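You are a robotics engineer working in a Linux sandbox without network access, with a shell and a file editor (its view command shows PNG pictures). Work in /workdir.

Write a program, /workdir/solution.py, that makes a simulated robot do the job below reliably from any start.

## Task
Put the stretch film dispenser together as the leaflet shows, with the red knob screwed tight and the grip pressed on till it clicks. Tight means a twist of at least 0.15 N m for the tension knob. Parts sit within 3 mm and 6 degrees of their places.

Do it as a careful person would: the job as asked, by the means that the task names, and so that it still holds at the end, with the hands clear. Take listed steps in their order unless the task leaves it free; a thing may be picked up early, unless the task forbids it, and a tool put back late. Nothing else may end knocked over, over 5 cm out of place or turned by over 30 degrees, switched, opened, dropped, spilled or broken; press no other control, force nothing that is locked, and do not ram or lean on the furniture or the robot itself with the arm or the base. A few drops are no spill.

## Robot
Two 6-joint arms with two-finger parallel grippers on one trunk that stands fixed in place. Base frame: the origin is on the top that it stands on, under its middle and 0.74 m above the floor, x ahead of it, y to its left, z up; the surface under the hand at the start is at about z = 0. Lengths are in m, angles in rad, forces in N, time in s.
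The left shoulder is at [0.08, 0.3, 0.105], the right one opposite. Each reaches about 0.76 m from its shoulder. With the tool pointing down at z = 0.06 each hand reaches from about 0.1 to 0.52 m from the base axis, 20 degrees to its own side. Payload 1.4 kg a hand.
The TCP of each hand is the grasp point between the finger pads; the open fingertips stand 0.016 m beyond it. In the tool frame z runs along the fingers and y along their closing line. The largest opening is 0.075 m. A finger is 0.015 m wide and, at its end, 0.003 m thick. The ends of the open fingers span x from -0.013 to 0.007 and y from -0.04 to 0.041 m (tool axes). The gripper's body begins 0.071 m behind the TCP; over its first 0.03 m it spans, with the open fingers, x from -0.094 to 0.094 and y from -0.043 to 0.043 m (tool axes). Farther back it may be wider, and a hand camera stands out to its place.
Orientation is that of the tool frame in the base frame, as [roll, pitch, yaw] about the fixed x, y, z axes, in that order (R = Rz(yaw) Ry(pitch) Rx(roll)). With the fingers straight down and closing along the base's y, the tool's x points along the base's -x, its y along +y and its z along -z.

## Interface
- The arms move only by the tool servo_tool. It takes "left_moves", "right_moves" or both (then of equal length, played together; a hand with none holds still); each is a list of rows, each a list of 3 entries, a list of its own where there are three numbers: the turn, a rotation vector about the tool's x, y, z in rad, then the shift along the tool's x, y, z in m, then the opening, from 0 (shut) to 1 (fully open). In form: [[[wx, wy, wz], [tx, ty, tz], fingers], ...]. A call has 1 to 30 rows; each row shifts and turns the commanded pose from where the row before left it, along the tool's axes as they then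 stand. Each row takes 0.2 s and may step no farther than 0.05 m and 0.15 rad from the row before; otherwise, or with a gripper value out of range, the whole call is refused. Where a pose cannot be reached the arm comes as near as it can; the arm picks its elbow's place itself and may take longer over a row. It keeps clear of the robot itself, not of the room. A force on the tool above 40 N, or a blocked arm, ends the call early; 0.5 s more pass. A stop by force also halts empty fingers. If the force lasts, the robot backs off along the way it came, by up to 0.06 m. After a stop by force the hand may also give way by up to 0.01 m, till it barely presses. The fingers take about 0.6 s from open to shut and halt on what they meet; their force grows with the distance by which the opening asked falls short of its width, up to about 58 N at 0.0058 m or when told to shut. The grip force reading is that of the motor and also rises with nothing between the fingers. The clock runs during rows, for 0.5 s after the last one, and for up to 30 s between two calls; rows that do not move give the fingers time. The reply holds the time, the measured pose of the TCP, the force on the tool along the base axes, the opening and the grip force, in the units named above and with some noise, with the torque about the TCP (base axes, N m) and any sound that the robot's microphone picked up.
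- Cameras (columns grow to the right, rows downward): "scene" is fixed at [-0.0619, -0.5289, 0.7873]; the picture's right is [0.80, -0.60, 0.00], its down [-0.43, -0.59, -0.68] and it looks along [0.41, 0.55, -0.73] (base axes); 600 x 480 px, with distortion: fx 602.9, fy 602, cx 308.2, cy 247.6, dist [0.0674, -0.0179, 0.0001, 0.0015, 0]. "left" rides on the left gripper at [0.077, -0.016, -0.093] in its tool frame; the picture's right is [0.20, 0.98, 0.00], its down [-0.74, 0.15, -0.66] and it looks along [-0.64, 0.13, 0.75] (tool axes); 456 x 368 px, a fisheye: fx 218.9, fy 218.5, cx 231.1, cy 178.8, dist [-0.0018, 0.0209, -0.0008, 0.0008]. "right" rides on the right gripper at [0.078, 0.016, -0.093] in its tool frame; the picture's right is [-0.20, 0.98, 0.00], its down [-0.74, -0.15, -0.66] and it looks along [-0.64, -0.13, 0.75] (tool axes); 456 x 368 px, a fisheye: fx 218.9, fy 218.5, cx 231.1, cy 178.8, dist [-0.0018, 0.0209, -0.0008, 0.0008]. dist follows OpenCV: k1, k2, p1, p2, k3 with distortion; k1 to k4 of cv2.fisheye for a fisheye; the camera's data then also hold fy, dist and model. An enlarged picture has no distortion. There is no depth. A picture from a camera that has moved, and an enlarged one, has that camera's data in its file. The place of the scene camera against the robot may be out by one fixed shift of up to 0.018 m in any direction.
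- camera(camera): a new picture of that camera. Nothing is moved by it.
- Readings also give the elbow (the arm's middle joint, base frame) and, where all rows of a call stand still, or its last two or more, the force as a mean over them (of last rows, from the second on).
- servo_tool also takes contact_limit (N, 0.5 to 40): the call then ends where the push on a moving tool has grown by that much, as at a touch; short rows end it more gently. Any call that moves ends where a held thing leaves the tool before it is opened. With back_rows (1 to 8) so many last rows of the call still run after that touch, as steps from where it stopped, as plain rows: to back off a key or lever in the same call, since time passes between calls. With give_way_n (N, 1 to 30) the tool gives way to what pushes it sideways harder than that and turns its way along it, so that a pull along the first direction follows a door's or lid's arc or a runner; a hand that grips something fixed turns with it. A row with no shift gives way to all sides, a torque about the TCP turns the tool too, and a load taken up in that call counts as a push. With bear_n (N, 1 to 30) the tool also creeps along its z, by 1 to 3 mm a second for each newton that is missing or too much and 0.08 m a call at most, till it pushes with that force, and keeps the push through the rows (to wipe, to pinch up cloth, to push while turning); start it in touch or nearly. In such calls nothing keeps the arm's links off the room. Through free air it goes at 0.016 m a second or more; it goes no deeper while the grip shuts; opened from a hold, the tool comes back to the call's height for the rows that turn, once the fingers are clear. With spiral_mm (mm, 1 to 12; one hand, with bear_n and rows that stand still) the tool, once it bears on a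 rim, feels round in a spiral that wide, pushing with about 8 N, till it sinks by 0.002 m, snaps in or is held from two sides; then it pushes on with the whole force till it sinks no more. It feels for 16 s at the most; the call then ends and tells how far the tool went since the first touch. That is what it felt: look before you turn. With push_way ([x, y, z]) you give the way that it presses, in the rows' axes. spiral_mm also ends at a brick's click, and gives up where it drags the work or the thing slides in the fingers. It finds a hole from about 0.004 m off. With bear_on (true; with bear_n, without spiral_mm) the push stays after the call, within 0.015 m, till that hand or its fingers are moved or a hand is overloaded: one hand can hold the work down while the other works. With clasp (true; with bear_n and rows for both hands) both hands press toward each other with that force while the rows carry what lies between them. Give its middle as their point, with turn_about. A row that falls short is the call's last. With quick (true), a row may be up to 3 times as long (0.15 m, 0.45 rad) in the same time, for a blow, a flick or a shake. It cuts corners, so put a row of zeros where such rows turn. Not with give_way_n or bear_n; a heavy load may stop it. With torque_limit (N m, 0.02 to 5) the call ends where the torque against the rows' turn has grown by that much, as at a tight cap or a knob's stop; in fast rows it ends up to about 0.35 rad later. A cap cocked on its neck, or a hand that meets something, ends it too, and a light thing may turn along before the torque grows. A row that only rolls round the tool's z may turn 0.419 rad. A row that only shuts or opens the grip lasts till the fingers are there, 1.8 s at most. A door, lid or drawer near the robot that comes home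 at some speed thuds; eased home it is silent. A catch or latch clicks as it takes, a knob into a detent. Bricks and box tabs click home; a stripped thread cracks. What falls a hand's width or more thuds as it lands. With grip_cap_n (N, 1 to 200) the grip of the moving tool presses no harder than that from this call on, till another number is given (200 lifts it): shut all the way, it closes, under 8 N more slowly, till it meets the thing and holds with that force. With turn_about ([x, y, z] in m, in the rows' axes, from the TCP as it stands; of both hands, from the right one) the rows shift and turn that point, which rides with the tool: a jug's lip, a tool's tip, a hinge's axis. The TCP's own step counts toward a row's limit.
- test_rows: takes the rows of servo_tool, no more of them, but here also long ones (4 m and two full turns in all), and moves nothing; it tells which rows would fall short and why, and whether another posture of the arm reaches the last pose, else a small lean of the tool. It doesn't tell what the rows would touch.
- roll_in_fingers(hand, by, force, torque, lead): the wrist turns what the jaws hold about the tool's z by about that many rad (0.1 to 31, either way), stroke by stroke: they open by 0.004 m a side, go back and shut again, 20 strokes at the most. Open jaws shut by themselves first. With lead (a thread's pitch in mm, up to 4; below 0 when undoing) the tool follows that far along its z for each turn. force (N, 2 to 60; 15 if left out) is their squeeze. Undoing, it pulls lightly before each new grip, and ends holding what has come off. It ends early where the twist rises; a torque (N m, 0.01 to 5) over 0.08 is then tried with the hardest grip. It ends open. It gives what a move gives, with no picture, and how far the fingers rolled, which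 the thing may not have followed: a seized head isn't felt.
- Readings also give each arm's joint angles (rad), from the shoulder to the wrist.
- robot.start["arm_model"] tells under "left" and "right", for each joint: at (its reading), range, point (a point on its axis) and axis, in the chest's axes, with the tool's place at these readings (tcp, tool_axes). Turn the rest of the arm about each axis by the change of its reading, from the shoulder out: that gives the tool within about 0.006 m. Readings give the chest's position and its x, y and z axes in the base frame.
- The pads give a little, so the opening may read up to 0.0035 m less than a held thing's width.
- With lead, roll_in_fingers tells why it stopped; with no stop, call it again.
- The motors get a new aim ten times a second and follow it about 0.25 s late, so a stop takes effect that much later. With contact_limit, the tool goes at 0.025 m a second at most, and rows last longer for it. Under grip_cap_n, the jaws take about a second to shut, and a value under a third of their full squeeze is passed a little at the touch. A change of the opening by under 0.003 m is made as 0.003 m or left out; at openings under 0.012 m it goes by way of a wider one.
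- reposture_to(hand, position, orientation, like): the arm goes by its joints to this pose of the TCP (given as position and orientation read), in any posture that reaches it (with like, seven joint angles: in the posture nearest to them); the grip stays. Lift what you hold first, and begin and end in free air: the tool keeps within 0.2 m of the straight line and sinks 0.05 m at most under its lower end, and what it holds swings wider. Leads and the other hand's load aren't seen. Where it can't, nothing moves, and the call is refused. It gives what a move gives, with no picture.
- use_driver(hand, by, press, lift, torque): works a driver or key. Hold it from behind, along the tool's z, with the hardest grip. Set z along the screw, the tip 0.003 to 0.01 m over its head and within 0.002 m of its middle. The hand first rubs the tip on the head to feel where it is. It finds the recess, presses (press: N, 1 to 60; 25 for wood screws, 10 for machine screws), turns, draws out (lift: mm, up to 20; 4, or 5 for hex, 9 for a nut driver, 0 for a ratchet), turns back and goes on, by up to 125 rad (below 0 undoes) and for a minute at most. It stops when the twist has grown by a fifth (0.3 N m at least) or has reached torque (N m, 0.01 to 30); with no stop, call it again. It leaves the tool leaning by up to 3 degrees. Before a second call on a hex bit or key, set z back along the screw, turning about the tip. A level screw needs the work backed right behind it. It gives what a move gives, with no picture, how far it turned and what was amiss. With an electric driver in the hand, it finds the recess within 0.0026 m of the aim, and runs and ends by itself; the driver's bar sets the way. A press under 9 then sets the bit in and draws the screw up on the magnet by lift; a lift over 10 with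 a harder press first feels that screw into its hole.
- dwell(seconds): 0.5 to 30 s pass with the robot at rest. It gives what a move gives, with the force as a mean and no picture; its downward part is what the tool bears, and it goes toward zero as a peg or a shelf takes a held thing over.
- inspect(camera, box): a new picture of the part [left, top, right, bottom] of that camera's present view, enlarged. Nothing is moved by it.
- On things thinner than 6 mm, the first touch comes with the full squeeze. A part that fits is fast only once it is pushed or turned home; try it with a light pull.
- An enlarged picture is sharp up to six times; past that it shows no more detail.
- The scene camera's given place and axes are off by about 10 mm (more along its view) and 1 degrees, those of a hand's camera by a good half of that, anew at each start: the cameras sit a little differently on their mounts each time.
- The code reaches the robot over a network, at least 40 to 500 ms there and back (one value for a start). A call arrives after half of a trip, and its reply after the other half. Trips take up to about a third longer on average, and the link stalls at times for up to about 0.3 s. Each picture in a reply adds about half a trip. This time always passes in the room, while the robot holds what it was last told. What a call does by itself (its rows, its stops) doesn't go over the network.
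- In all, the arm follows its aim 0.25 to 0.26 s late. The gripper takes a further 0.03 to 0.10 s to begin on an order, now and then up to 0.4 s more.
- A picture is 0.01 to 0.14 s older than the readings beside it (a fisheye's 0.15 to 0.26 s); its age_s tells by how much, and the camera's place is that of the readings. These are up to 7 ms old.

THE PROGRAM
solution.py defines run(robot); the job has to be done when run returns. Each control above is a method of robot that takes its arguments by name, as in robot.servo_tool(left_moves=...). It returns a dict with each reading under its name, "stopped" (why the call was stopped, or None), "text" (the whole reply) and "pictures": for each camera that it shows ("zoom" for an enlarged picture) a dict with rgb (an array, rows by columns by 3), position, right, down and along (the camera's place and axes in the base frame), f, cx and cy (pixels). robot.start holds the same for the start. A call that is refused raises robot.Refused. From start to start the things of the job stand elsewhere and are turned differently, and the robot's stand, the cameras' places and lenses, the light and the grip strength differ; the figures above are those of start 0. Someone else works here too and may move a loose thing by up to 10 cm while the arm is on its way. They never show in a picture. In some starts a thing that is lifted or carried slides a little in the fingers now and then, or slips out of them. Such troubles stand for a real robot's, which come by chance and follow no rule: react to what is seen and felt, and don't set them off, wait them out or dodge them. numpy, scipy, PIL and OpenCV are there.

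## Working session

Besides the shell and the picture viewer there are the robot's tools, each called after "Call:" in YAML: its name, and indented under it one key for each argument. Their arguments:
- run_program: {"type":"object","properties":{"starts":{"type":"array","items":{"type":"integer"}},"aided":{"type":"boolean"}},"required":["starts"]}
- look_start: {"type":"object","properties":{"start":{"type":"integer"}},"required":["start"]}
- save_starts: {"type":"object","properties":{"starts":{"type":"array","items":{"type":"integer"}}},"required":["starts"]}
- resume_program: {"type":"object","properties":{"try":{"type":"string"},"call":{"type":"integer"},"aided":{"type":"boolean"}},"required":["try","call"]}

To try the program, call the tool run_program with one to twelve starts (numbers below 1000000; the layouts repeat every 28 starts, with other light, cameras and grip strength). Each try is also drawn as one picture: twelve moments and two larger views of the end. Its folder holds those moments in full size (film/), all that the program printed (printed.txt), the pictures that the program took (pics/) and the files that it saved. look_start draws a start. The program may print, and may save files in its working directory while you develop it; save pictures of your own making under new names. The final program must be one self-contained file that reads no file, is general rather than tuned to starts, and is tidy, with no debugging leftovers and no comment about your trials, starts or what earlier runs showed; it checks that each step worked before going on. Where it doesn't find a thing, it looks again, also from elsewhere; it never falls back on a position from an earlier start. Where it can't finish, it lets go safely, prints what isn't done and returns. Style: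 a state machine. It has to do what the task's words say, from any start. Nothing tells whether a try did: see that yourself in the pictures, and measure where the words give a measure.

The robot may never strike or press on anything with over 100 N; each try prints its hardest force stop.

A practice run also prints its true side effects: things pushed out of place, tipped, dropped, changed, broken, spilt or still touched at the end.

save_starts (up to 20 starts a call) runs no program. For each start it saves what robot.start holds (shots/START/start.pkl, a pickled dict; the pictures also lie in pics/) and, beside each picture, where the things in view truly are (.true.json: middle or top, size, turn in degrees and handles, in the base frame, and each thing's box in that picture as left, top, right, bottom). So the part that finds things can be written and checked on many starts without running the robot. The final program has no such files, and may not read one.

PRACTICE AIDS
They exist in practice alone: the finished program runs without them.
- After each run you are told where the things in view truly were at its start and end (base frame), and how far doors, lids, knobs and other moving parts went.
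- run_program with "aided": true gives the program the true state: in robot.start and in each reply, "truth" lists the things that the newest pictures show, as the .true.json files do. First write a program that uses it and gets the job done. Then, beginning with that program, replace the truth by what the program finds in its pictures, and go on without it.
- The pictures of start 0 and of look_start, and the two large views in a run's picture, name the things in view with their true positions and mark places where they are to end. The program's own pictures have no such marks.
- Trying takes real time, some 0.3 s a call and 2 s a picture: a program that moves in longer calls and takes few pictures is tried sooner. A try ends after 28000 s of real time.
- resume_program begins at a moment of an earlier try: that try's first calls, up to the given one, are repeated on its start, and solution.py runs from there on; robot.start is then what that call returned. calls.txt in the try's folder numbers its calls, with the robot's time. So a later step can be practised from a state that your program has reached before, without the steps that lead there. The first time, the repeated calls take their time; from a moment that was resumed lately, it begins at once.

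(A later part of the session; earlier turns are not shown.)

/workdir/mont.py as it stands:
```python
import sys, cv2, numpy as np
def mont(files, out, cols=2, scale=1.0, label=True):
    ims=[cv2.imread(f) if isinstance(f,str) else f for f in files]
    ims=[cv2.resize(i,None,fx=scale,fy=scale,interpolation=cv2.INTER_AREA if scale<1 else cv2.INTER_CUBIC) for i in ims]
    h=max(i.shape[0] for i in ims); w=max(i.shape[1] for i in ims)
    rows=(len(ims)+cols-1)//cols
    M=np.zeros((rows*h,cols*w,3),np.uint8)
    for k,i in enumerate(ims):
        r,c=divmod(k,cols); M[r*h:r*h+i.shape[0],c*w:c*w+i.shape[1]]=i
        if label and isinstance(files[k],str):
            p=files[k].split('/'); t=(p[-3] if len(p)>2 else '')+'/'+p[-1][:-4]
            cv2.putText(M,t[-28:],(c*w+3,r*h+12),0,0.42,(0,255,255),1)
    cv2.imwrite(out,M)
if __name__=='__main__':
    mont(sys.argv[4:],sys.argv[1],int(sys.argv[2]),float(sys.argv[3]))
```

```bash
cd /workdir && sed -n 370,700p src/g_job.py; cat hooks.py
```

```text
                if all(any(self.fitting_grasps(kind, U)) for U in turned):
                    return turned[0]
        raise Setback(f"there is no room to set the {kind.name} down")

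    def at_knob(self, yaw):
        R = tool_axes(yaw, KNOB.tilt)
        return pose(self.knob[:3, 3] + Z * KNOB.tip - R @ TIP, R)

    def knob_yaws(self):
        """The headings with which the left hand can stand at the knob."""
        yaws = self.left.bearing(self.knob[:3, 3]) + np.arange(-70, 71) * DEG
        return yaws[[self.left.slack(self.at_knob(yaw)) > 0.07 for yaw in yaws]]

    def swing_round(self, goal):
        """Swing the open hand round the knob to this heading."""
        start = facing(self.left.tool)
        self.left.follow([self.at_knob(yaw) for yaw in np.linspace(start, goal, int(abs(goal - start) / 0.13) + 2)[1:]], rest=1)

    def twist_knob(self, sink):
        """Turn the held knob clockwise as far as the arm can, or till it is tight; tells whether it is tight."""
        arm, start = self.left, self.knob @ inv(self.left.held)
        idle = arm.read("ft_torque")[2]

        def turned(angle):
            return raised(turn_about(self.knob[:3, 3], rot(-Z * angle)) @ start, -sink * min(1, 4 * angle))

        def angle_now():
            return -heading((arm.tool @ inv(start))[:3, 0])

        most = 0
        while most < 120 * DEG and arm.slack(turned(most + DEG)) > 0.075:
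            most += DEG
        free = arm.follow([turned(a) for a in np.linspace(0, most, int(most / 0.13) + 2)[1:]], rest=2, torque_limit=0.3)
        load = arm.read("ft_torque")[2] - idle
        for step in range(16 if load > 0.2 or not free else 0):
            if load > TIGHT or angle_now() > most + DEG or (step > 4 and load < 0.15):
                break
            arm.line(turned(angle_now() + 3 * DEG), rest=2)
            load = arm.read("ft_torque")[2] - idle
        self.knob = pose(self.knob[:3, 3], rot(-Z * angle_now()) @ self.knob[:3, :3])
        return load > TIGHT

    def clicked(self):
        return any("snap" in sound or "click" in sound for arm in self.arms for sound in arm.sounds)

    def missing(self):
        held = [arm.load for arm in self.arms]
        return [kind for kind in (ROLL, KNOB, COLLAR, ORANGE_PLUG, DISC, GRIP, BLACK_PLUG)
                if kind not in self.room.things() and kind not in held]

    def lift_clear(self, arm):
        """Raise the fingertips, or the held part, over the rod that they are at."""
        low = apply(arm.tool, [TIP] if arm.load is None else apply(arm.held, arm.load.corners))[:, 2].min()
        near = self.room.frame is not None and self.room.gap(arm.tool[None, :3, 3], self.room.loose) < 0.04
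        rise = max(0.035, BOARD + self.kind.rod_top + 0.02 - low) if near else 0.05
        goal = self.room.aloft(arm, arm.tool, arm.tool[2, 3] + rise)
        arm.line(raised(arm.tool, rise) if goal is None or arm.load else goal, 0.012, rest=1)

    # ---- states

    def rise(self):
        for arm in self.arms:
            start = arm.tool
            for height, lean in ((0.17, 13), (0.24, 24)):
                arm.line(pose([start[0, 3], start[1, 3], height], tool_axes(0, lean * DEG)))
        return self.learn_fingers

    def learn_fingers(self):
        """See where the fingertips truly are in each hand's picture, against another background if need be."""
        for arm in self.arms:
            for yaw, reach, lean in ((25, 0.24, 28), (0, 0.27, 35), (45, 0.24, 45), (-20, 0.22, 25), (10, 0.3, 55)):
                self.park(arm, yaw, reach, lean)
                if fit_fingers(arm):
                    break
            else:
                raise Setback(f"the {arm.side} fingers were not made out")
        return self.find_frame

    def find_frame(self):
        for attempt in range(3):
            for arm in self.lookouts(attempt):
                view = arm.look()
                for T, in sightings(view, FRAME, view.fingers):
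                    fit = self.see_frame(arm, T, rough=True)
                    if fit:
                        self.sights = [fit.sight]
                        self.room.frame, _ = calibrate(self.arms, self.sights, fit.pose)
                        self.room.floor = BOARD + ROLL.height
                        return self.learn_arms
        raise Setback("the frame was not found")

    def learn_arms(self):
        """Look at the frame from many sides, to learn how the arms truly stand."""
        room = self.room
        for k, arm in enumerate(self.arms):
            self.use(arm)
            poses = room.vantages(arm, apply(room.frame, Z * 0.05), (0.22, 0.27, 0.33), (10, 20, 30, 42), 17, 0.045)
            been = [joints for j, joints, _ in self.sights if j == k]
            while poses and sum(sight[0] == k for sight in self.sights) < 6:
                novelty = [min([norm(arm.joints(T) - q) for q in been], default=0) for T in poses]
                room.travel(arm, poses.pop(int(np.argmax(novelty))))
                been.append(arm.joints(arm.tool))
                fit = self.see_frame(arm, room.frame, rough=True)
                if fit and fit.pose[:3, 0] @ room.frame[:3, 0] > 0.9:
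                    self.sights.append(fit.sight)
                    room.frame, _ = calibrate(self.arms, self.sights, room.frame)
        self.frame = room.frame
        return self.survey

    def survey(self):
        """Look over the board till each part's place is known."""
        self.room.floor = BOARD + (ROLL.height if ROLL in self.missing() else 0.05)
        for attempt in range(3):
            for arm in self.lookouts(attempt):
                self.scan(arm, self.missing())
                if not self.missing():
                    return self.choose
        raise Setback("not found: " + ", ".join(kind.name for kind in self.missing()))

    def choose(self):
        """Go on with what the leaflet shows next."""
        room = self.room
        room.frame, room.floor = self.frame, BOARD
        if KNOB in room.fitted and not self.tight:
            return self.reach_knob
        if GRIP in room.fitted:
            return None if self.clicked() else self.press
        self.kind = next(kind for kind in PARTS if kind not in room.fitted)
        return self.survey if self.missing() else self.pick

    def pick(self):
        room = self.room
        kind, arm, T, held, opening = self.plan_pick()
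        self.use(arm)
        room.travel(arm, self.overlook(arm, kind, T @ inv(held), T))
        for above in (0.008, None):
            if not self.see_loose(arm, kind, [T]):
                arm.line(self.overlook(arm, kind, T @ inv(held), T), rest=1)
                self.scan(arm, [kind])
                return self.choose
            if norm(room.loose[kind][:3, 3] - T[:3, 3]) > 0.015:
                return self.choose
            T = room.loose[kind]
            grasp = T @ inv(held)
            if above:
                self.see_neighbours(arm, kind)
                if room.clearance(arm, grasp, opening, [kind]) < 0:
                    raise Setback(f"there is too little room round the {kind.name}")
                arm.line(self.hover(kind, grasp, T, above), 0.012, rest=1)
        arm.line(raised(grasp, 0.003), 0.008)
        arm.settle(grasp, 0.0008, 3)
        arm.held = inv(arm.tool) @ T
        del room.loose[kind]
        arm.shut(kind, kind.squeeze)
        arm.line(raised(arm.tool, 0.035), 0.008, rest=1)
        self.check_load(arm)
        return self.carry

    def carry(self):
        """Fit the held part if this hand can; else set it down where it can be taken better."""
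        arm, kind = self.arm, self.arm.load
        self.spin = self.plan_fitting(arm, kind, arm.held) if kind is self.kind and arm is self.fitter(kind) else None
        return self.relay if self.spin is None else self.thread

    def relay(self):
        arm, kind, room = self.arm, self.arm.load, self.room
        self.use(arm)
        T = self.plan_relay(arm, kind)
        room.travel(arm, raised(T, 0.035) @ inv(arm.held))
        self.check_load(arm)
        arm.line(raised(T, 0.008) @ inv(arm.held), 0.008)
        arm.line(raised(T, -0.003) @ inv(arm.held), 0.004)
        room.loose[kind] = T
        arm.open(kind.opening)
        arm.line(self.hover(kind, arm.tool, T, 0.015), 0.012)
        return self.choose

    def thread(self):
        """Lower the part over its rod as far as the hand can follow it, and let it go."""
        arm, kind, room, top = self.arm, self.kind, self.room, self.kind.rod_top
        self.left.sounds, self.right.sounds = [], []
        self.use(arm)
        room.travel(arm, self.on_rod(top + 0.03))
        self.watch(arm, apply(room.frame, [kind.rod_x, 0, top + 0.015]))
        self.enter(top, 0.008 if kind is KNOB else 0.013)
        if kind is KNOB:
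            return self.start_knob
        if kind is ROLL:
            self.lower(BLACK_PLUG.seat + BLACK_PLUG.height + 0.03)
            self.enter(BLACK_PLUG.seat + BLACK_PLUG.height, 0.015)
        end = self.foot()[2]
        while end > kind.seat and room.clearance(arm, self.on_rod(end - 0.001), kind.opening, room.fitted) > 0.007:
            end -= 0.001
        if not self.lower(end) and self.foot()[2] > top - 0.02:
            raise Setback(f"the {kind.name} sticks on its rod")
        arm.open(kind.opening)
        if kind is GRIP:
            arm.line(pose(-0.06 * unit(arm.tool[:3, 2] * [1, 1, 0]) + Z * 0.02) @ arm.tool, 0.012, rest=1)
        else:
            self.lift_clear(arm)
        return self.check_seat

    def check_seat(self):
        """See that the part has come to rest in its place."""
        kind, room = self.kind, self.room
        for arm in (self.other(self.arm), self.arm):
            up = self.see_fitted(arm, kind)
            if up is not None and up < (0.02 if kind is GRIP else 0.003):
                room.fitted.append(kind)
                return self.choose
        return self.survey

    def start_knob(self):
        """Give the knob its first turn, so that the thread takes it."""
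        arm = self.left
        self.knob = self.on_rod(self.foot()[2]) @ arm.held
        self.room.fitted.append(KNOB)
        self.twist_knob(0.003)
        arm.open(KNOB.opening)
        self.lift_clear(arm)
        return self.reach_knob

    def reach_knob(self):
        arm, room = self.left, self.room
        self.use(arm)
        arm.opening = KNOB.opening
        for turn in (0, 0.5, -0.5):
            yaw = arm.bearing(self.knob[:3, 3]) + turn
            room.travel(arm, room.aloft(arm, self.at_knob(yaw), self.at_knob(yaw)[2, 3] + 0.035))
            if self.see_knob(arm):
                arm.line(self.at_knob(yaw), 0.008)
                return self.grip_knob
        room.fitted.remove(KNOB)
        raise Setback("the knob is not on the spindle")

    def grip_knob(self):
        """Go back round the knob and take it by two flats."""
        arm, first = self.left, self.knob_yaws().max()
        self.swing_round(first)
        self.see_knob(arm)
        yaw = first - (first - heading(self.knob[:3, 0]) + 4 * DEG) % (60 * DEG) + 4 * DEG
        self.swing_round(min(yaw, first))
        arm.held = inv(self.at_knob(min(yaw, first))) @ self.knob
        arm.shut(KNOB, KNOB.squeeze)
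        return self.turn_knob

    def turn_knob(self):
        arm = self.left
        tight = self.twist_knob(0.0005)
        arm.open(KNOB.opening)
        if not tight:
            return self.grip_knob
        self.see_knob(arm)
        self.lift_clear(arm)
        if (inv(self.room.frame) @ self.knob)[2, 3] > KNOB.seat + 0.004:
            raise Setback("the knob sticks before it is down")
        self.tight = True
        return self.choose

    def press(self):
        """Push the rubber grip down with the shut fingertips till it clicks."""
        room, arm = self.room, self.left
        self.use(arm)
        seat = room.frame @ seat_of(GRIP)
        for tilt in range(8, 40, 4):
            R = tool_axes(0, tilt * DEG)
            touch = pose(Z * GRIP.height - R @ TIP, R)
            spins = self.placings(arm, GRIP, inv(touch), [seat, raised(seat, 0.04)], [GRIP])
            if spins:
                break
        else:
            raise Setback("the top of the rubber grip cannot be reached")
        arm.opening = FULL_OPENING
        room.travel(arm, raised(seat, 0.04) @ spins[0] @ touch)
        fit = self.see_frame(arm, room.frame)
        if fit:
            room.frame = levelled(fit.pose, [POST_X, 0, POST_TOP])
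        seat = room.frame @ seat_of(GRIP)
        arm.open(0)
        for up in (0.015, 0.008):
            arm.line(raised(seat, up) @ spins[0] @ touch, 0.005)
        aim = arm.aim
        for _ in range(18):
            arm.line(raised(arm.tool, -0.005), rest=2)
            if arm.read("wrist_force")[2] > (15 if self.clicked() else 33):
                break
        arm.retrace(aim, 0.025)
        arm.open(FULL_OPENING)
        if not self.clicked():
            raise Setback("the rubber grip has not clicked")
        return self.choose

    def recover(self):
        """Get the working hand into free air and go on from what is known."""
        arm, room = self.arm, self.room
        if self.frame is None:
            return self.learn_fingers if room.frame is None else self.learn_arms
        if arm.load is KNOB and KNOB in room.fitted:
            arm.open(KNOB.opening)
        if room.flight(arm, arm.tool) < 0.015:
            self.lift_clear(arm)
        if arm.load and self.see_load(arm):
            return self.carry
        if arm.load:
            arm.open(FULL_OPENING)
        return self.choose

    def finish(self):
        """Set down what is still held, take the hands away and tell what is not done."""
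        for arm in self.arms:
            try:
                if arm.load and arm.load not in self.room.fitted:
                    self.lift_clear(arm)
                    self.relay()
            except self.troubles:
                arm.play([arm.row(pose(arm.tool[2, :3] * -0.01))] * 25, contact_limit=6)
            try:
                arm.open(arm.opening)
                if self.room.flight(arm, arm.tool) < 0.015:
                    self.lift_clear(arm)
                self.park(arm)
            except self.troubles as trouble:
                print("Setback:", trouble)
        undone = [f"the {kind.name} is not fitted" for kind in PARTS if kind not in self.room.fitted]
        undone += ["the knob is not tight"] * (not self.tight) + ["the grip has not clicked"] * (not self.clicked())
        print("Not done: " + "; ".join(undone) if undone else "The dispenser is put together.")


def run(robot):
    Job(robot).run()


# ======== dev hooks
import pickle, time, traceback, inspect as _insp
np.set_printoptions(precision=1, suppress=True, linewidth=170)
LOG = open('log.txt', 'w'); DUMP = []; N = [0]; TRUTH = {}
_print = print
def log(*a): _print(*a, file=LOG, flush=True)
def print(*a): log('!!', *a); _print(*a)
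def mm(v): return np.round(np.asarray(v) * 1e3, 1)
def tilt_of(T): return np.round(np.degrees([T[0, 2], T[1, 2]]), 1)
class Rec:
    def __init__(s, robot):
        s._r = robot; s.start = robot.start; s.Refused = robot.Refused
        for t in robot.start.get('truth', []): TRUTH[t['name']] = t
    def __getattr__(s, n):
        def f(**kw):
            r = getattr(s._r, n)(**kw); N[0] += 1
            for t in r.get('truth', []): TRUTH[t['name']] = t
            if n == 'servo_tool':
                for side in ('left', 'right'):
                    if side + '_moves' in kw:
                        rows = kw[side + '_moves']
                        extra = [l[:110] for l in r['text'].split('\n') if not l.startswith(('left', 'right', 'clock', 'chest', 'stop'))]
                        who = [fr.function for fr in _insp.stack()[1:7] if fr.function not in ('play', 'follow', 'run', 'w', 'f')][:2]
                        log(f" #{N[0]} {r['clock']}s {side[0]} {'<'.join(who)} n{len(rows)}", {k: v for k, v in kw.items() if 'moves' not in k} or '', mm(r[side + '_position']), 'F', r[side + '_wrist_force'], 'Tz', r[side + '_ft_torque'][2], 'w', r[side + '_grip_width'], r[side + '_grasp_force'], (r['stopped'] or '')[:80], extra or '')
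            DUMP.append(dict(n=N[0], call=n, kw=kw, r={k: v for k, v in r.items() if k not in ('truth',)}))
            return r
        return f
def overlay(view, local, T, cover, name):
    im = np.ascontiguousarray(view.rgb[:, :, ::-1]).copy()
    hid = view.mask(cover, 2 + int(0.006 * view.f[0]))
    for tone, P, uv, n in outline(view, local, T, hid):
        off, cl = find_edges(view, tone, uv, n, 3)
        for p, o, c in zip(uv, off, cl): cv2.circle(im, tuple((p * 4).astype(int)), 4, (0, 255, 0) if abs(o) < 1.5 and c > .3 else (0, 0, 255), -1, cv2.LINE_AA, 2)
    cv2.putText(im, name, (3, 14), 0, 0.5, (0, 255, 255), 1)
    return im
FITS = []; LAST = [None]
_Fi = Fit.__init__
def Fi(self, views, shape, expected, leeway, cover=(), start=None, reach=0.02):
    _Fi(self, views, shape, expected, leeway, cover, start, reach); FITS.append((self, views[0], shape, cover))
Fit.__init__ = Fi
def seen(owner, name, describe):
    old = owner[name] if isinstance(owner, dict) else getattr(owner, name)
    def w(*a, **k):
        del FITS[:]; out = old(*a, **k); good = out is not None and out is not False; LAST[0] = out
        if FITS:
            f, v, sh, cov = max(FITS, key=lambda q: q[0].support)
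            tag = f'{N[0]:03d}_{name}'
            cv2.imwrite(tag + '.jpg', overlay(v, sh, f.T, cov, f'{tag} {f.support:.2f} {"ok" if good else "NO"}'))
            log(f'{tag}', 'ok' if good else 'NO', f'{f.support:.2f} n{f.points}', {str(t): round(float(s), 2) for t, s in f.shares.items()} if len(f.shares) > 1 else '', *describe(f, *a)); del FITS[:]
        else: log(name, 'no view')
        return out
    if isinstance(owner, dict): owner[name] = w
    else: setattr(owner, name, w)
def vs_truth(kind, T):
    t = TRUTH.get(kind.name)
    return ('err', mm(apply(T, kind.middle if kind is not FRAME else Z * 0.078) - t['centre']), 'ttilt', t['tilt']) if t else ()
seen(globals(), 'fit_fingers', lambda f, arm: (arm.side, mm(untwist(inv(arm.given_mount) @ arm.mount)[:3]), np.degrees(untwist(inv(arm.given_mount) @ arm.mount)[3:])))
seen(Job, 'see_frame', lambda f, job, arm, T, *a: (arm.side, 'shift at tip', mm(apply(f.pose, [SPINDLE_X, 0, SPINDLE_TOP]) - apply(T, [SPINDLE_X, 0, SPINDLE_TOP])), 'tilt', tilt_of(f.pose), *vs_truth(FRAME, f.pose)))
seen(Job, 'see_rod', lambda f, job, arm: (arm.side, 'shift at tip', mm(apply(f.pose, [arm.load.rod_x, 0, arm.load.rod_top]) - apply(job.room.frame, [arm.load.rod_x, 0, arm.load.rod_top]))))
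seen(Job, 'see_loose', lambda f, job, arm, kind, T: (arm.side, kind.name, mm(f.pose[:3, 3]), 'shift', mm(f.pose[:3, 3] - T[0][:3, 3]), 'up', round(f.pose[2,2],1), 'tilt', tilt_of(f.pose), *vs_truth(kind, f.pose)))
seen(Job, 'see_load', lambda f, job, arm: (arm.side, arm.load.name, 'held', mm(arm.held[:3, 3]), 'axis', np.degrees(np.arcsin(arm.held[:2, 2])), *vs_truth(arm.load, f.pose)))
seen(Job, 'see_from_side', lambda f, job, arm, T: ('own', mm(T[:3, 3]), tilt_of(T), *(('side', mm(LAST[0][:3, 3]), tilt_of(LAST[0])) if LAST[0] is not None else ())))
seen(Job, 'see_fitted', lambda f, job, arm, kind: (arm.side, kind.name, LAST[0] and mm(LAST[0]), TRUTH.get(kind.name, {}).get('centre'), TRUTH.get(kind.name, {}).get('tilt')))
seen(Job, 'see_knob', lambda f, job, arm: (mm(apply(inv(job.room.frame), f.pose[:3, 3])), tilt_of(f.pose), *[TRUTH[KNOB.name][q] for q in ('centre', 'yaw', 'tilt')], 'frame', *[TRUTH[FRAME.name][q] for q in ('centre', 'yaw', 'tilt')]))
_si = Job.sight_in
def si(self, arm, *a):
    out = _si(self, arm, *a); T = inv(self.room.frame) @ arm.tool @ arm.held; t, f = TRUTH.get(arm.load.name), TRUTH.get(FRAME.name)
    log('   fused', mm(T[:3, 3]), tilt_of(T), 'middle', mm(apply(T, arm.load.middle)), *(('truly', mm(np.array(t['centre']) - f['centre'] + Z * 0.078), t['tilt']) if t else ())); return out
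Job.sight_in = si
_cal = calibrate
def calibrate(arms, sights, frame):
    out = _cal(arms, sights, frame); log('calib', mm(out[0][:3, 3]), round(np.degrees(heading(out[0][:3, 0])), 1), out[1], *[np.degrees(a.offsets) for a in arms]); return out
_line = Arm.line
def line(self, goal, *a, **k):
    out = _line(self, goal, *a, **k); T = self.tool; log('      miss', mm(T[:3, 3] - goal[:3, 3]), np.degrees(rotvec(T @ inv(goal))), *(('foot', mm(apply(inv(JOB[0].room.frame) @ T, self.held[:3, 3]))) if self.load and JOB[0].room.frame is not None else ())); return out
Arm.line = line
_wig = Arm.wiggle
def wig(self, r):
    _wig(self, r); log('      miss wiggle foot', mm(apply(inv(JOB[0].room.frame) @ self.tool, self.held[:3, 3])))
Arm.wiggle = wig
def state_hook(name):
    old = getattr(Job, name)
    def w(self):
        log(f'== {name}', getattr(self.kind, 'name', ''), getattr(self.arm, 'side', ''), f'call {N[0]} cpu {time.process_time():.0f}'); snapshot(self, name); return old(self)
    w.__name__ = name
    setattr(Job, name, w)
def snapshot(job, name):
    k = lambda x: None if x is None else x.name
    pickle.dump(dict(state=name, n=N[0], kind=k(job.kind), arm=getattr(job.arm, 'side', None), start={q: v for q, v in job.robot.start.items() if q != 'truth'} if N[0] == 0 else None,
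        arms=[{**{q: v for q, v in vars(a).items() if q not in ('robot', 'readings', 'load', 'chain', 'lens')}, 'load': k(a.load)} for a in job.arms],
        room={**vars(job.room), 'loose': {q.name: v for q, v in job.room.loose.items()}, 'fitted': [q.name for q in job.room.fitted]},
        job={q: v for q, v in vars(job).items() if isinstance(v, (int, float, bool, str, np.ndarray))}), SNAP); SNAP.flush()
SNAP = open('snap.pkl', 'wb'); JOB = []
for _n in STATES:
    if hasattr(Job, _n): state_hook(_n)
def run(robot):
    robot = Rec(robot)
    try:
        if RESUME:
            import base64, zlib
            first, S = pickle.loads(zlib.decompress(base64.b64decode(RESUME))); now = robot.start; robot.start = first
            job = Job(robot); JOB.append(job); K = {q.name: q for q in PARTS}; K[None] = None; N[0] = S['n']
            job.left.readings.update(now)
            for a, d in zip(job.arms, S['arms']): vars(a).update(d); a.load = K[d['load']]
            vars(job.room).update(S['room']); job.room.loose = {K[q]: v for q, v in S['room']['loose'].items()}; job.room.fitted = [K[q] for q in S['room']['fitted']]
            vars(job).update(S['job']); job.kind = K[S['kind']]; job.arm = S['arm'] and getattr(job, S['arm']); job.rise = getattr(job, S['state'])
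        else:
            job = Job(robot); JOB.append(job)
        job.run()
    except Exception:
        log(traceback.format_exc()); _print(traceback.format_exc()[-200:])
    log('END calls', N[0], 'cpu', time.process_time())
    pickle.dump(DUMP, open('dump.pkl', 'wb'))
```

View /workdir/start0/pics/000_scene.png

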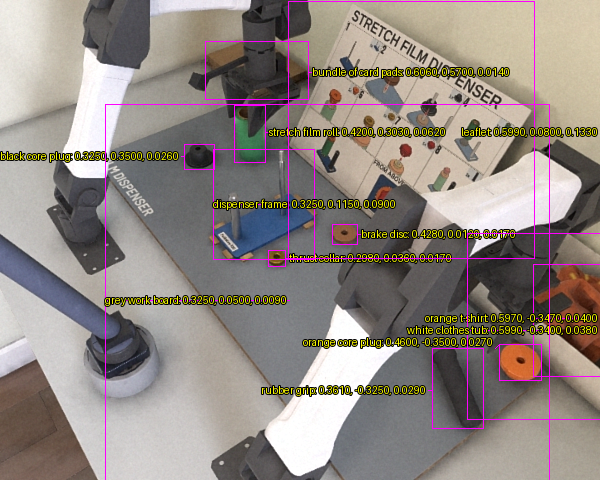

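```bash
cd /workdir && cat cl.py sm.py ov.py dev.py lg.sh build.py ed.py bel.py; ls runs | tail -20
```

```text
"""compact log: cl.py RUN from to  (one token per move)"""
import sys,glob,re
L=open(glob.glob(f'runs/{sys.argv[1]}*')[0]+'/log.txt').read().split('\n')
i=next(k for k,l in enumerate(L) if re.search(sys.argv[2],l)); n=int(sys.argv[3]); out=''; cnt=0
for l in L[i:]:
    m=re.match(r' #(\d+) \S+ (\w) (\S+) n\d+ .*?\[([^\]]*)\] F \[([^\]]*)\] Tz (\S+) w (\S+) \S+(.*)',l)
    if m:
        last=m
        if not re.search("line|wig|retrace",m[3]) or len(sys.argv)>4: out+=f' |{m[1]}{m[2]} {m[3].split("<")[0]} z{m[4].split()[-1]} F({m[5].replace(" ","")}) T{m[6]}{m[8].rstrip()}'
        elif m[8].strip(): out+=f' |{m[1]}{m[8]}'
    elif 'miss' in l:
        f=re.search(r'foot \[(.*)\]',l)
        if f: out+=(" W(" if "wig" in l else " (")+','.join(f[1].split())+f' F{last[5].split()[-1]})'
    elif l.startswith(('==','!!','   fused')) or 'see_fitted' in l or ' NO ' in l:
        out+='\n'+re.sub(r' +',' ',l)[:130]; cnt+=1
        if cnt>=n: break
print(out)
"""summary of runs: sm.py RUN"""
import sys,glob,re
for d in sorted(glob.glob(f'runs/{sys.argv[1]}*'),key=lambda d:int(d.split('start')[1])):
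    L=open(d+'/log.txt').read().split('\n'); out=[]; st=''; n=0; strokes=0; tr=[]
    for l in L:
        m=re.match(r'== (\w+) (.*?) ?(left|right)? call (\d+)',l)
        if m:
            st=m[1]; k=m[2].split()[0][:3] if m[2].strip() else ''
            if st=='turn_knob': strokes+=1
            elif st in ('pick','relay','survey','press','recover'): out.append({'pick':k,'relay':'>','survey':'S','press':'P','recover':'R'}[st]+(f'@{m[4]}' if st in('pick','survey') else ''))
        elif l.startswith('!!') and 'put together' not in l: out.append('['+l[3:].replace('Setback: ','')[:60]+']')
        elif 'wiggle foot' in l: out.append('w')
        elif ' retrace<enter' in l: out.append('AGAIN')
        elif 'Traceback' in l: out.append('TRACEBACK')
        elif 'heard' in l: out.append(re.search(r'#\d+',l)[0]+re.search(r'heard: ([^\']*)',l)[1])
        elif ' NO ' in l and st not in ('survey','find_frame','learn_arms'): out.append('no:'+l.split()[0])
        elif re.match(r' #\d+',l) and re.search(r'stop|reach|blocked|left the',l.split(' w ')[-1]) and 'twist_knob' not in l: out.append('STOP'+l.split()[0])
    print(d[5:],' '.join(out),'| strokes',strokes,L[-2][:30])
import sys,glob
from mont import mont
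run=glob.glob(f'runs/{sys.argv[1]}*')[0]
fs=[f for n in sys.argv[4:] for f in sorted(glob.glob(f'{run}/{int(n):03d}_*.jpg'))]
import cv2
mont([cv2.imread(f) for f in fs],'v/a.png',int(sys.argv[2]),float(sys.argv[3]))
import pickle,glob,time
from build import core,snaps
exec(core)
np.set_printoptions(precision=1,suppress=True,linewidth=170)
from mont import mont
def load(run,n=None,first=None):
    S=snaps(run); D=pickle.load(open(glob.glob(f'runs/{run}*')[0]+'/dump.pkl','rb'))
    class R: start=(snaps(first) if first else S)[0]['start']; Refused=KeyError
    job=Job(R); s=[q for q in S if n is None or q['n']<=n][-1]; K={q.name:q for q in PARTS}; K[None]=None
    for a,d in zip(job.arms,s['arms']): vars(a).update(d); a.load=K[d['load']]
    vars(job.room).update(s['room']); job.room.loose={K[q]:v for q,v in s['room']['loose'].items()}; job.room.fitted=[K[q] for q in s['room']['fitted']]
    vars(job).update(s['job']); job.kind=K[s['kind']]; job.arm=s['arm'] and getattr(job,s['arm'])
    for d in D:
        if (n is None or d['n']<=n) and 'left_position' in d['r']: job.left.readings.update(d['r'])
    return job,{d['n']:d for d in D}
def view_of(job,D,n):
    d=D[n]; arm=getattr(job,d['kw']['camera'])
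    class Rb:
        camera=inspect=staticmethod(lambda **k:{'pictures':{arm.side:list(d['r']['pictures'].values())[0]}})
    old=arm.robot; arm.robot=Rb; v=arm.look(); arm.robot=old; return arm,v
def overlay(view,shape,T,cover=(),name=''):
    im=np.ascontiguousarray(view.rgb[:,:,::-1]).copy(); hid=view.mask(cover,2+int(0.006*view.f[0]))
    for tone,P,uv,n in outline(view,shape,inv(view.camera)@T,hid):
        off,cl=find_edges(view,tone,uv,n,3)
        for p,o,c in zip(uv,off,cl): cv2.circle(im,tuple((p*4).astype(int)),3,(0,255,0) if abs(o)<1.5 and c>.3 else (0,0,255),-1,cv2.LINE_AA,2)
    cv2.putText(im,name,(3,14),0,0.5,(0,255,255),1); return im
#!/bin/bash
# lg.sh RUN[_startK] [from-pattern] [to-pattern] [mode: s short / f full]
d=$(ls -d runs/$1* | head -1)
sed -n "/${2:-== rise}/,/${3:-^END}/p" $d/log.txt | if [ "$4" = f ]; then cut -c1-210; else grep -v "^      miss\|^calib\|see_knob ok\|^== grip_knob\|^== turn_knob\|^== choose\|^== carry" | awk '!/^ #/ || /leant|heard|stopped|reach/' | sed "s/{'[a-z]*': [01]\.[^}]*} //" | cut -c1-220; fi
"""build.py [final] | build.py resume RUN CALL : concatenates src into solution.py"""
import glob,sys,pickle,zlib,base64,re
core=''.join(open(f).read() for f in sorted(glob.glob('src/*.py')))
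def snaps(run):
    f=open(glob.glob(f'runs/{run}*')[0]+'/snap.pkl','rb'); out=[]
    while True:
        try: out.append(pickle.load(f))
        except EOFError: return out
if __name__=='__main__':
    if sys.argv[1:2]==['final']: open('solution.py','w').write(core); sys.exit()
    res=None
    if sys.argv[1:2]==['resume']:
        S=snaps(sys.argv[2]); first=(snaps(sys.argv[4]) if len(sys.argv)>4 else S)[0]['start']
        first['pictures']={k:{**v,'rgb':v['rgb']*0} for k,v in first['pictures'].items()}
        s=[q for q in S if q['n']==int(sys.argv[3])][-1]; s['start']=None
        res=base64.b64encode(zlib.compress(pickle.dumps((first,s)))).decode(); print('resume in',s['state'])
    states=re.findall(r'    def (\w+)\(self\):',core[core.index('# ---- states'):]); states=[s for s in states if s!='missing']
    extra=open('extra.py').read() if glob.glob('extra.py') else ''
    open('solution.py','w').write(core+'\n'+extra+f'\nRESUME={res!r}\nSTATES={states!r}\n'+open('hooks.py').read())
def sub(f,a,b,n=1):
    f='src/'+f if not f.startswith(('src','hooks','extra')) else f
    s=open(f).read(); assert a in s,(f,a); open(f,'w').write(s.replace(a,b,n))
def between(f,a,b,new):
    f='src/'+f if not f.startswith(('src','hooks','extra')) else f
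    s=open(f).read(); i=s.index(a); j=s.index(b,i+1) if b else len(s); open(f,'w').write(s[:i]+new+s[j:])
"""bel.py RUN snapcall pics... : believed things drawn over pictures"""
from dev import *
import sys
run=sys.argv[1]; ims=[]; first=None
if ',' in run: run,first=run.split(',')
for n in map(int,sys.argv[3:]):
    job,D=load(run,n,first); j2,_=load(run,int(sys.argv[2]),first); arm,view=view_of(job,D,n)
    im=np.ascontiguousarray(view.rgb[:,:,::-1]).copy(); im=cv2.resize(im,None,fx=1.5,fy=1.5)
    for k,T in j2.room.things().items():
        for b in bodies_of(k.shape,inv(view.camera)@T):
            if b[:,2].min()>.01: uv=view.project(b); cv2.polylines(im,[np.int32(uv[hull(uv)]*1.5)],True,(0,255,255),1)
    cv2.putText(im,str(n),(3,14),0,.5,(0,255,255),1); ims.append(im)
for k,T in j2.room.loose.items(): print(k.name,apply(T,k.middle)*1e3,np.degrees(heading(T[:3,2])) if lies(T) else '')
mont(ims,'v/a.png',2,1)
010_start4
011_start4
012_start4
013_start0
013_start4
013_start8
014_start0
014_start11
014_start4
014_start8
015_start0
016_start4
017_start1
017_start11
017_start2
017_start3
017_start5
017_start6
017_start7
017_start8
```

```bash
cd /workdir && python3 sm.py 017 | cut -c1-700; python3 cl.py 017_start8 "== thread rubber" 24
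```

```text
017_start1 S@48 bra@67 bla@104 str@142 ora@193 > ora@211 thr@246 ten@279 no:299_see_from_side AGAIN AGAIN AGAIN AGAIN rub@493 no:496_see_loose no:499_see_loose no:500_see_loose no:501_see_loose S@501 rub@511 no:514_see_loose no:517_see_loose no:518_see_loose no:519_see_loose S@519 rub@528 no:531_see_loose no:534_see_loose no:535_see_loose no:536_see_loose S@536 rub@547 no:550_see_loose no:553_see_loose no:554_see_loose no:555_see_loose S@555 rub@605 no:607_see_loose no:610_see_loose no:611_see_loose no:612_see_loose S@612 rub@622 no:625_see_loose no:628_see_loose no:629_see_loose no:630_see_loose S@630 rub@640 no:643_see_loose no:646_see_loose no:647_see_loose no:648_see_loose S@648 rub@659 
017_start2 S@38 bra@56 bra@58 bra@60 bla@96 str@133 ora@184 > ora@201 thr@236 ten@268 > ten@285 rub@435 w P #494snap | strokes 18 END calls 499 cpu 77.641745299
017_start3 S@39 bra@64 bla@100 str@139 > str@157 ora@208 ora@211 [there is too little room round the orange core plug] R ora@214 ora@218 > ora@234 thr@276 ten@309 AGAIN rub@478 rub@481 P #531snap | strokes 18 END calls 538 cpu 81.124044367
017_start5 S@39 bra@58 bla@95 str@134 > str@152 ora@203 > ora@221 thr@255 ten@288 > ten@306 rub@456 w P #507snap | strokes 18 END calls 512 cpu 78.563343699
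017_start6 S@40 bra@66 bla@102 str@141 ora@192 > ora@211 thr@252 ten@285 ten@288 no:293_see_loose ten@296 no:301_see_loose ten@304 no:309_see_loose ten@312 no:317_see_loose ten@320 no:325_see_loose ten@328 no:333_see_loose ten@336 no:341_see_loose ten@344 no:349_see_loose ten@352 no:357_see_loose ten@360 no:365_see_loose ten@368 no:373_see_loose ten@376 no:381_see_loose ten@384 no:389_see_loose ten@392 no:397_see_loose ten@400 no:405_see_loose ten@408 no:413_see_loose ten@416 no:421_see_loose ten@424 no:429_see_loose ten@432 no:437_see_loose ten@440 no:445_see_loose ten@448 no:453_see_loose ten@456 no:461_see_loose ten@464 no:469_see_loose ten@472 no:477_see_loose ten@480 no:485_see_loose te
017_start7 S@58 bra@77 no:082_see_loose bra@85 bla@121 str@160 ora@210 > ora@229 thr@264 #275thud [the thrust collar is not in the hand] R S@275 thr@280 ten@317 [the tension knob does not sit well in the hand] R [a pose is out of reach] R [a pose is out of reach] R [a pose is out of reach] R [a pose is out of reach] R [a pose is out of reach] R [a pose is out of reach] R [a pose is out of reach] R [a pose is out of reach] R [a pose is out of reach] R [a pose is out of reach] R [a pose is out of reach] R [a pose is out of reach] R [a pose is out of reach] STOP#331 [Not done: the tension knob is not fitted; the rubber grip is] | strokes 0 END calls 336 cpu 51.320867725
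017_start8 S@38 bra@57 bla@93 str@133 ora@185 thr@222 ten@256 > ten@275 no:280_see_loose ten@283 rub@436 rub@439 no:458_see_from_side w w [the rubber grip sticks on its rod] R no:480_see_from_side w w w w w [the rubber grip sticks on its rod] R no:504_see_from_side w w w w [the rubber grip sticks on its rod] R no:527_see_from_side w w w w w P #561snap | strokes 18 END calls 566 cpu 78.014518907
017_start11 S@39 bra@56 bla@93 str@132 > str@150 ora@200 [there is too little room round the orange core plug] R ora@204 > ora@220 thr@256 ten@288 AGAIN rub@527 rub@530 no:548_see_frame P [there is no free way for the right arm] R P [there is no free way for the right arm] R P [there is no free way for the right arm] R P [there is no free way for the right arm] R P [there is no free way for the right arm] R P [there is no free way for the right arm] R P [there is no free way for the right arm] R P [there is no free way for the right arm] R P [there is no free way for the right arm] R P [there is no free way for the right arm] R P #593snap | strokes 31 END calls 600 cpu 94.032316576

== thread rubber grip right call 450 cpu 67 |451r travel z224.2 F(-0.5,-1.1,-0.2) T-0.02  ['head pan, tilt: [0.178, 1.117]'] |452r travel z208.4 F(0.0,0.0,-0.7) T0.01  ['head pan, tilt: [0.178, 1.117]'] |453  ['head pan, tilt: [0.178, 1.117]'] (-55.5,1.,123.3 F-1.0)
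458_see_from_side NO 0.36 n27 own [-57.5 -2.6 120.1] [-0.1 0. ]
 fused [-57.5 -2.6 120.1] [-0.1 0. ] middle [-57.5 -2.6 175.1] truly [-54. 2. 175.] 1 |459  ['head pan, tilt: [0.178, 1.117]'] (-55.9,-1.4,114.5 F0.2) |460  ['head pan, tilt: [0.178, 1.117]'] (-55.9,0.5,117.1 F-1.6) |461  ['head pan, tilt: [0.178, 1.117]'] (-55.8,1.6,115.1 F-0.4) |462  ['head pan, tilt: [0.178, 1.117]'] (-55.9,1.1,111.6 F-0.6) |463  ['head pan, tilt: [0.178, 1.117]'] (-55.8,1.,107.6 F0.1) |464  ['head pan, tilt: [0.178, 1.117]'] (-56.6,1.3,107.9 F-0.8) |465  ['head pan, tilt: [0.178, 1.117]'] W(-56.3,1.3,106.4 F0.4) |466  ['head pan, tilt: [0.178, 1.117]'] W(-56.2,-0.3,99. F-0.4) |467  ['head pan, tilt: [0.178, 1.117]'] (-56.6,-0.2,98.6 F0.0) |468  ['head pan, tilt: [0.178, 1.117]'] (-56.4,0.3,98.2 F1.2) |469  ['head pan, tilt: [0.178, 1.117]'] (-55.8,2.6,92.5 F1.5) |470  ['head pan, tilt: [0.178, 1.117]'] (-54.5,6.1,91.5 F2.8) |471  ['head pan, tilt: [0.178, 1.117]']
!! Setback: the rubber grip sticks on its rod
== recover rubber grip right call 471 cpu 69 |472  ['head pan, tilt: [0.178, 1.117]'] (-57.3,-1.4,115.8 F-2.2)
== carry rubber grip right call 473 cpu 69
== thread rubber grip right call 473 cpu 70 |474r travel z221.8 F(-0.5,-0.5,-0.3) T-0.04  ['head pan, tilt: [0.178, 1.117]'] |475  ['head pan, tilt: [0.178, 1.117]'] (-55.7,0.3,129. F0.3)
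480_see_from_side NO 0.33 n26 own [-56.3 2.8 129.6] [-0.1 -0.5]
 fused [-56.3 2.8 129.6] [-0.1 -0.5] middle [-56.3 2.3 184.5] truly [-53. 7. 184.] 4 |481  ['head pan, tilt: [0.178, 1.117]'] (-55.8,-0.4,119.4 F-0.9) |482  ['head pan, tilt: [0.178, 1.117]'] (-56.,0.3,115.5 F-0.2) |483  ['head pan, tilt: [0.178, 1.117]'] (-55.8,0.,111.7 F-0.2) |484  ['head pan, tilt: [0.178, 1.117]'] (-56.2,0.4,109.1 F0.2) |485  ['head pan, tilt: [0.178, 1.117]'] (-55.5,0.9,108.9 F0.8) |486  ['head pan, tilt: [0.178, 1.117]'] (-57.,1.2,108.4 F1.9) |487  ['head pan, tilt: [0.178, 1.117]'] W(-55.3,1.,108.8 F0.8) |488  ['head pan, tilt: [0.178, 1.117]'] W(-56.,1.2,108.4 F1.4) |489  ['head pan, tilt: [0.178, 1.117]'] (-56.1,1.7,107.7 F1.4) |490  ['head pan, tilt: [0.178, 1.117]'] W(-55.3,2.6,107.9 F0.0) |491  ['head pan, tilt: [0.178, 1.117]'] W(-58.3,1.8,103.4 F0.2) |492  ['head pan, tilt: [0.178, 1.117]'] (-57.5,1.8,102.2 F2.5) |493  ['head pan, tilt: [0.178, 1.117]'] W(-58.7,-0.9,89. F0.1) |494  ['head pan, tilt: [0.178, 1.117]'] (-57.7,1.9,87.9 F2.2) |495  ['head pan, tilt: [0.178, 1.117]']
!! Setback: the rubber grip sticks on its rod
== recover rubber grip right call 495 cpu 71 |496  ['head pan, tilt: [0.178, 1.117]'] (-57.,-2.8,123.8 F-1.0)
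== carry rubber grip right call 497 cpu 71
== thread rubber grip right call 497 cpu 71 |498r travel z212.2 F(1.5,1.2,-0.3) T0.01  ['head pan, tilt: [0.178, 1.117]'] |499  ['head pan, tilt: [0.178, 1.117]'] (-54.5,-0.6,129.8 F-0.3)
504_see_from_side NO 0.32 n26 own [-53.7 -0.9 129.6] [-0.5 -0.8]
 fused [-53.7 -0.9 129.6] [-0.5 -0.8] middle [-54.2 -1.6 184.6] truly [-51. 4. 184.] 4 |505  ['head pan, tilt: [0.178, 1.117]'] (-56.,0.3,118.1 F-0.5) |506  ['head pan, tilt: [0.178, 1.117]'] (-54.8,0.3,116.6 F0.3) |507  ['head pan, tilt: [0.178, 1.117]'] (-56.6,-0.4,112. F-1.7) |508  ['head pan, tilt: [0.178, 1.117]'] (-57.,0.5,108.8 F0.7) |509  ['head pan, tilt: [0.178, 1.117]'] (-55.6,0.2,108.9 F0.4) |510  ['head pan, tilt: [0.178, 1.117]'] (-55.1,2.3,108.7 F1.3) |511  ['head pan, tilt: [0.178, 1.117]'] W(-55.4,2.6,108.7 F1.4) |512  ['head pan, tilt: [0.178, 1.117]'] W(-55.7,2.,108.6 F-0.9) |513  ['head pan, tilt: [0.178, 1.117]'] (-55.7,2.2,108.1 F0.4) |514  ['head pan, tilt: [0.178, 1.117]'] W(-54.1,2.,107.5 F0.7) |515  ['head pan, tilt: [0.178, 1.117]'] W(-60.,-0.7,91.2 F-0.6) |516  ['head pan, tilt: [0.178, 1.117]'] (-57.3,-0.7,90.8 F0.4) |517  ['head pan, tilt: [0.178, 1.117]'] (-56.6,2.8,90.3 F1.7) |518  ['head pan, tilt: [0.178, 1.117]']
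!! Setback: the rubber grip sticks on its rod
== recover rubber grip right call 518 cpu 74 |519  ['head pan, tilt: [0.178, 1.117]'] (-54.6,-1.7,133.2 F-0.8)
== carry rubber grip right call 520 cpu 74
== thread rubber grip right call 520 cpu 74 |521r travel z222.5 F(-0.5,0.8,0.1) T-0.02  ['head pan, tilt: [0.178, 1.117]'] |522  ['head pan, tilt: [0.178, 1.117]'] (-55.2,-0.1,120.8 F0.1)
527_see_from_side NO 0.35 n27 own [-54.9 -0.3 120. ] [-0.2 -0.1]
 fused [-54.9 -0.3 120. ] [-0.2 -0.1] middle [-55.2 -0.4 175. ] truly [-52. 5. 176.] 3 |528  ['head pan, tilt: [0.178, 1.117]'] (-56.,-0.3,118.2 F-0.1) |529  ['head pan, tilt: [0.178, 1.117]'] (-55.3,-0.3,116.5 F0.7) |530  ['head pan, tilt: [0.178, 1.117]'] (-56.9,0.4,112.7 F-0.3) |531  ['head pan, tilt: [0.178, 1.117]'] (-56.1,0.,107.6 F0.6) |532  ['head pan, tilt: [0.178, 1.117]'] (-55.4,-0.1,107.5 F0.6) |533  ['head pan, tilt: [0.178, 1.117]'] (-55.5,1.3,107.7 F1.0) |534  ['head pan, tilt: [0.178, 1.117]'] W(-55.9,1.7,107.7 F0.6) |535  ['head pan, tilt: [0.178, 1.117]'] W(-56.4,1.5,107.7 F0.2) |536  ['head pan, tilt: [0.178, 1.117]'] (-55.8,2.4,107. F1.1) |537  ['head pan, tilt: [0.178, 1.117]'] W(-55.9,2.5,106.9 F0.2) |538  ['head pan, tilt: [0.178, 1.117]'] W(-57.5,2.1,103.8 F0.9) |539  ['head pan, tilt: [0.178, 1.117]'] (-56.4,2.3,102.7 F0.9) |540  ['head pan, tilt: [0.178, 1.117]'] W(-57.8,-1.5,87.9 F-0.6) |541  ['head pan, tilt: [0.178, 1.117]'] (-56.9,1.4,86.7 F2.4) |542  ['head pan, tilt: [0.178, 1.117]'] (-56.5,4.5,86.1 F4.5) |543  ['head pan, tilt: [0.178, 1.117]'] |544r open z157.9 F(0.8,0.6,0.6) T0.1  ['head pan, tilt: [0.178, 1.117]'] |545  ['head pan, tilt: [0.178, 1.117]']
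== check_seat rubber grip right call 545 cpu 75
see_fitted no view
548_see_fitted ok 0.90 n171 right rubber grip 2.0 [0.268, 0.216, 0.077] 0
```

```bash
cd /workdir && sed -i "s/'stop'))\]/'stop', 'head'))]/" hooks.py && sed -i "s/^L=open(\(.*\)).read()/L=re.sub(r\" ?\\\\['head pan[^']*'\\\\]\",'',open(\1).read())/" cl.py && head -3 cl.py && ls runs/017_start8/4[5][0-9]_* && python3 ov.py 017_start8 3 0.8 455 456 457 458 479 480
```

```text
"""compact log: cl.py RUN from to  (one token per move)"""
import sys,glob,re
L=re.sub(r" ?\['head pan[^']*'\]",'',open(glob.glob(f'runs/{sys.argv[1]}*')[0]+'/log.txt').read()).split('\n')
runs/017_start8/450_see_load.jpg
runs/017_start8/455_see_load.jpg
runs/017_start8/456_see_frame.jpg
runs/017_start8/457_see_frame.jpg
runs/017_start8/458_see_from_side.jpg
```

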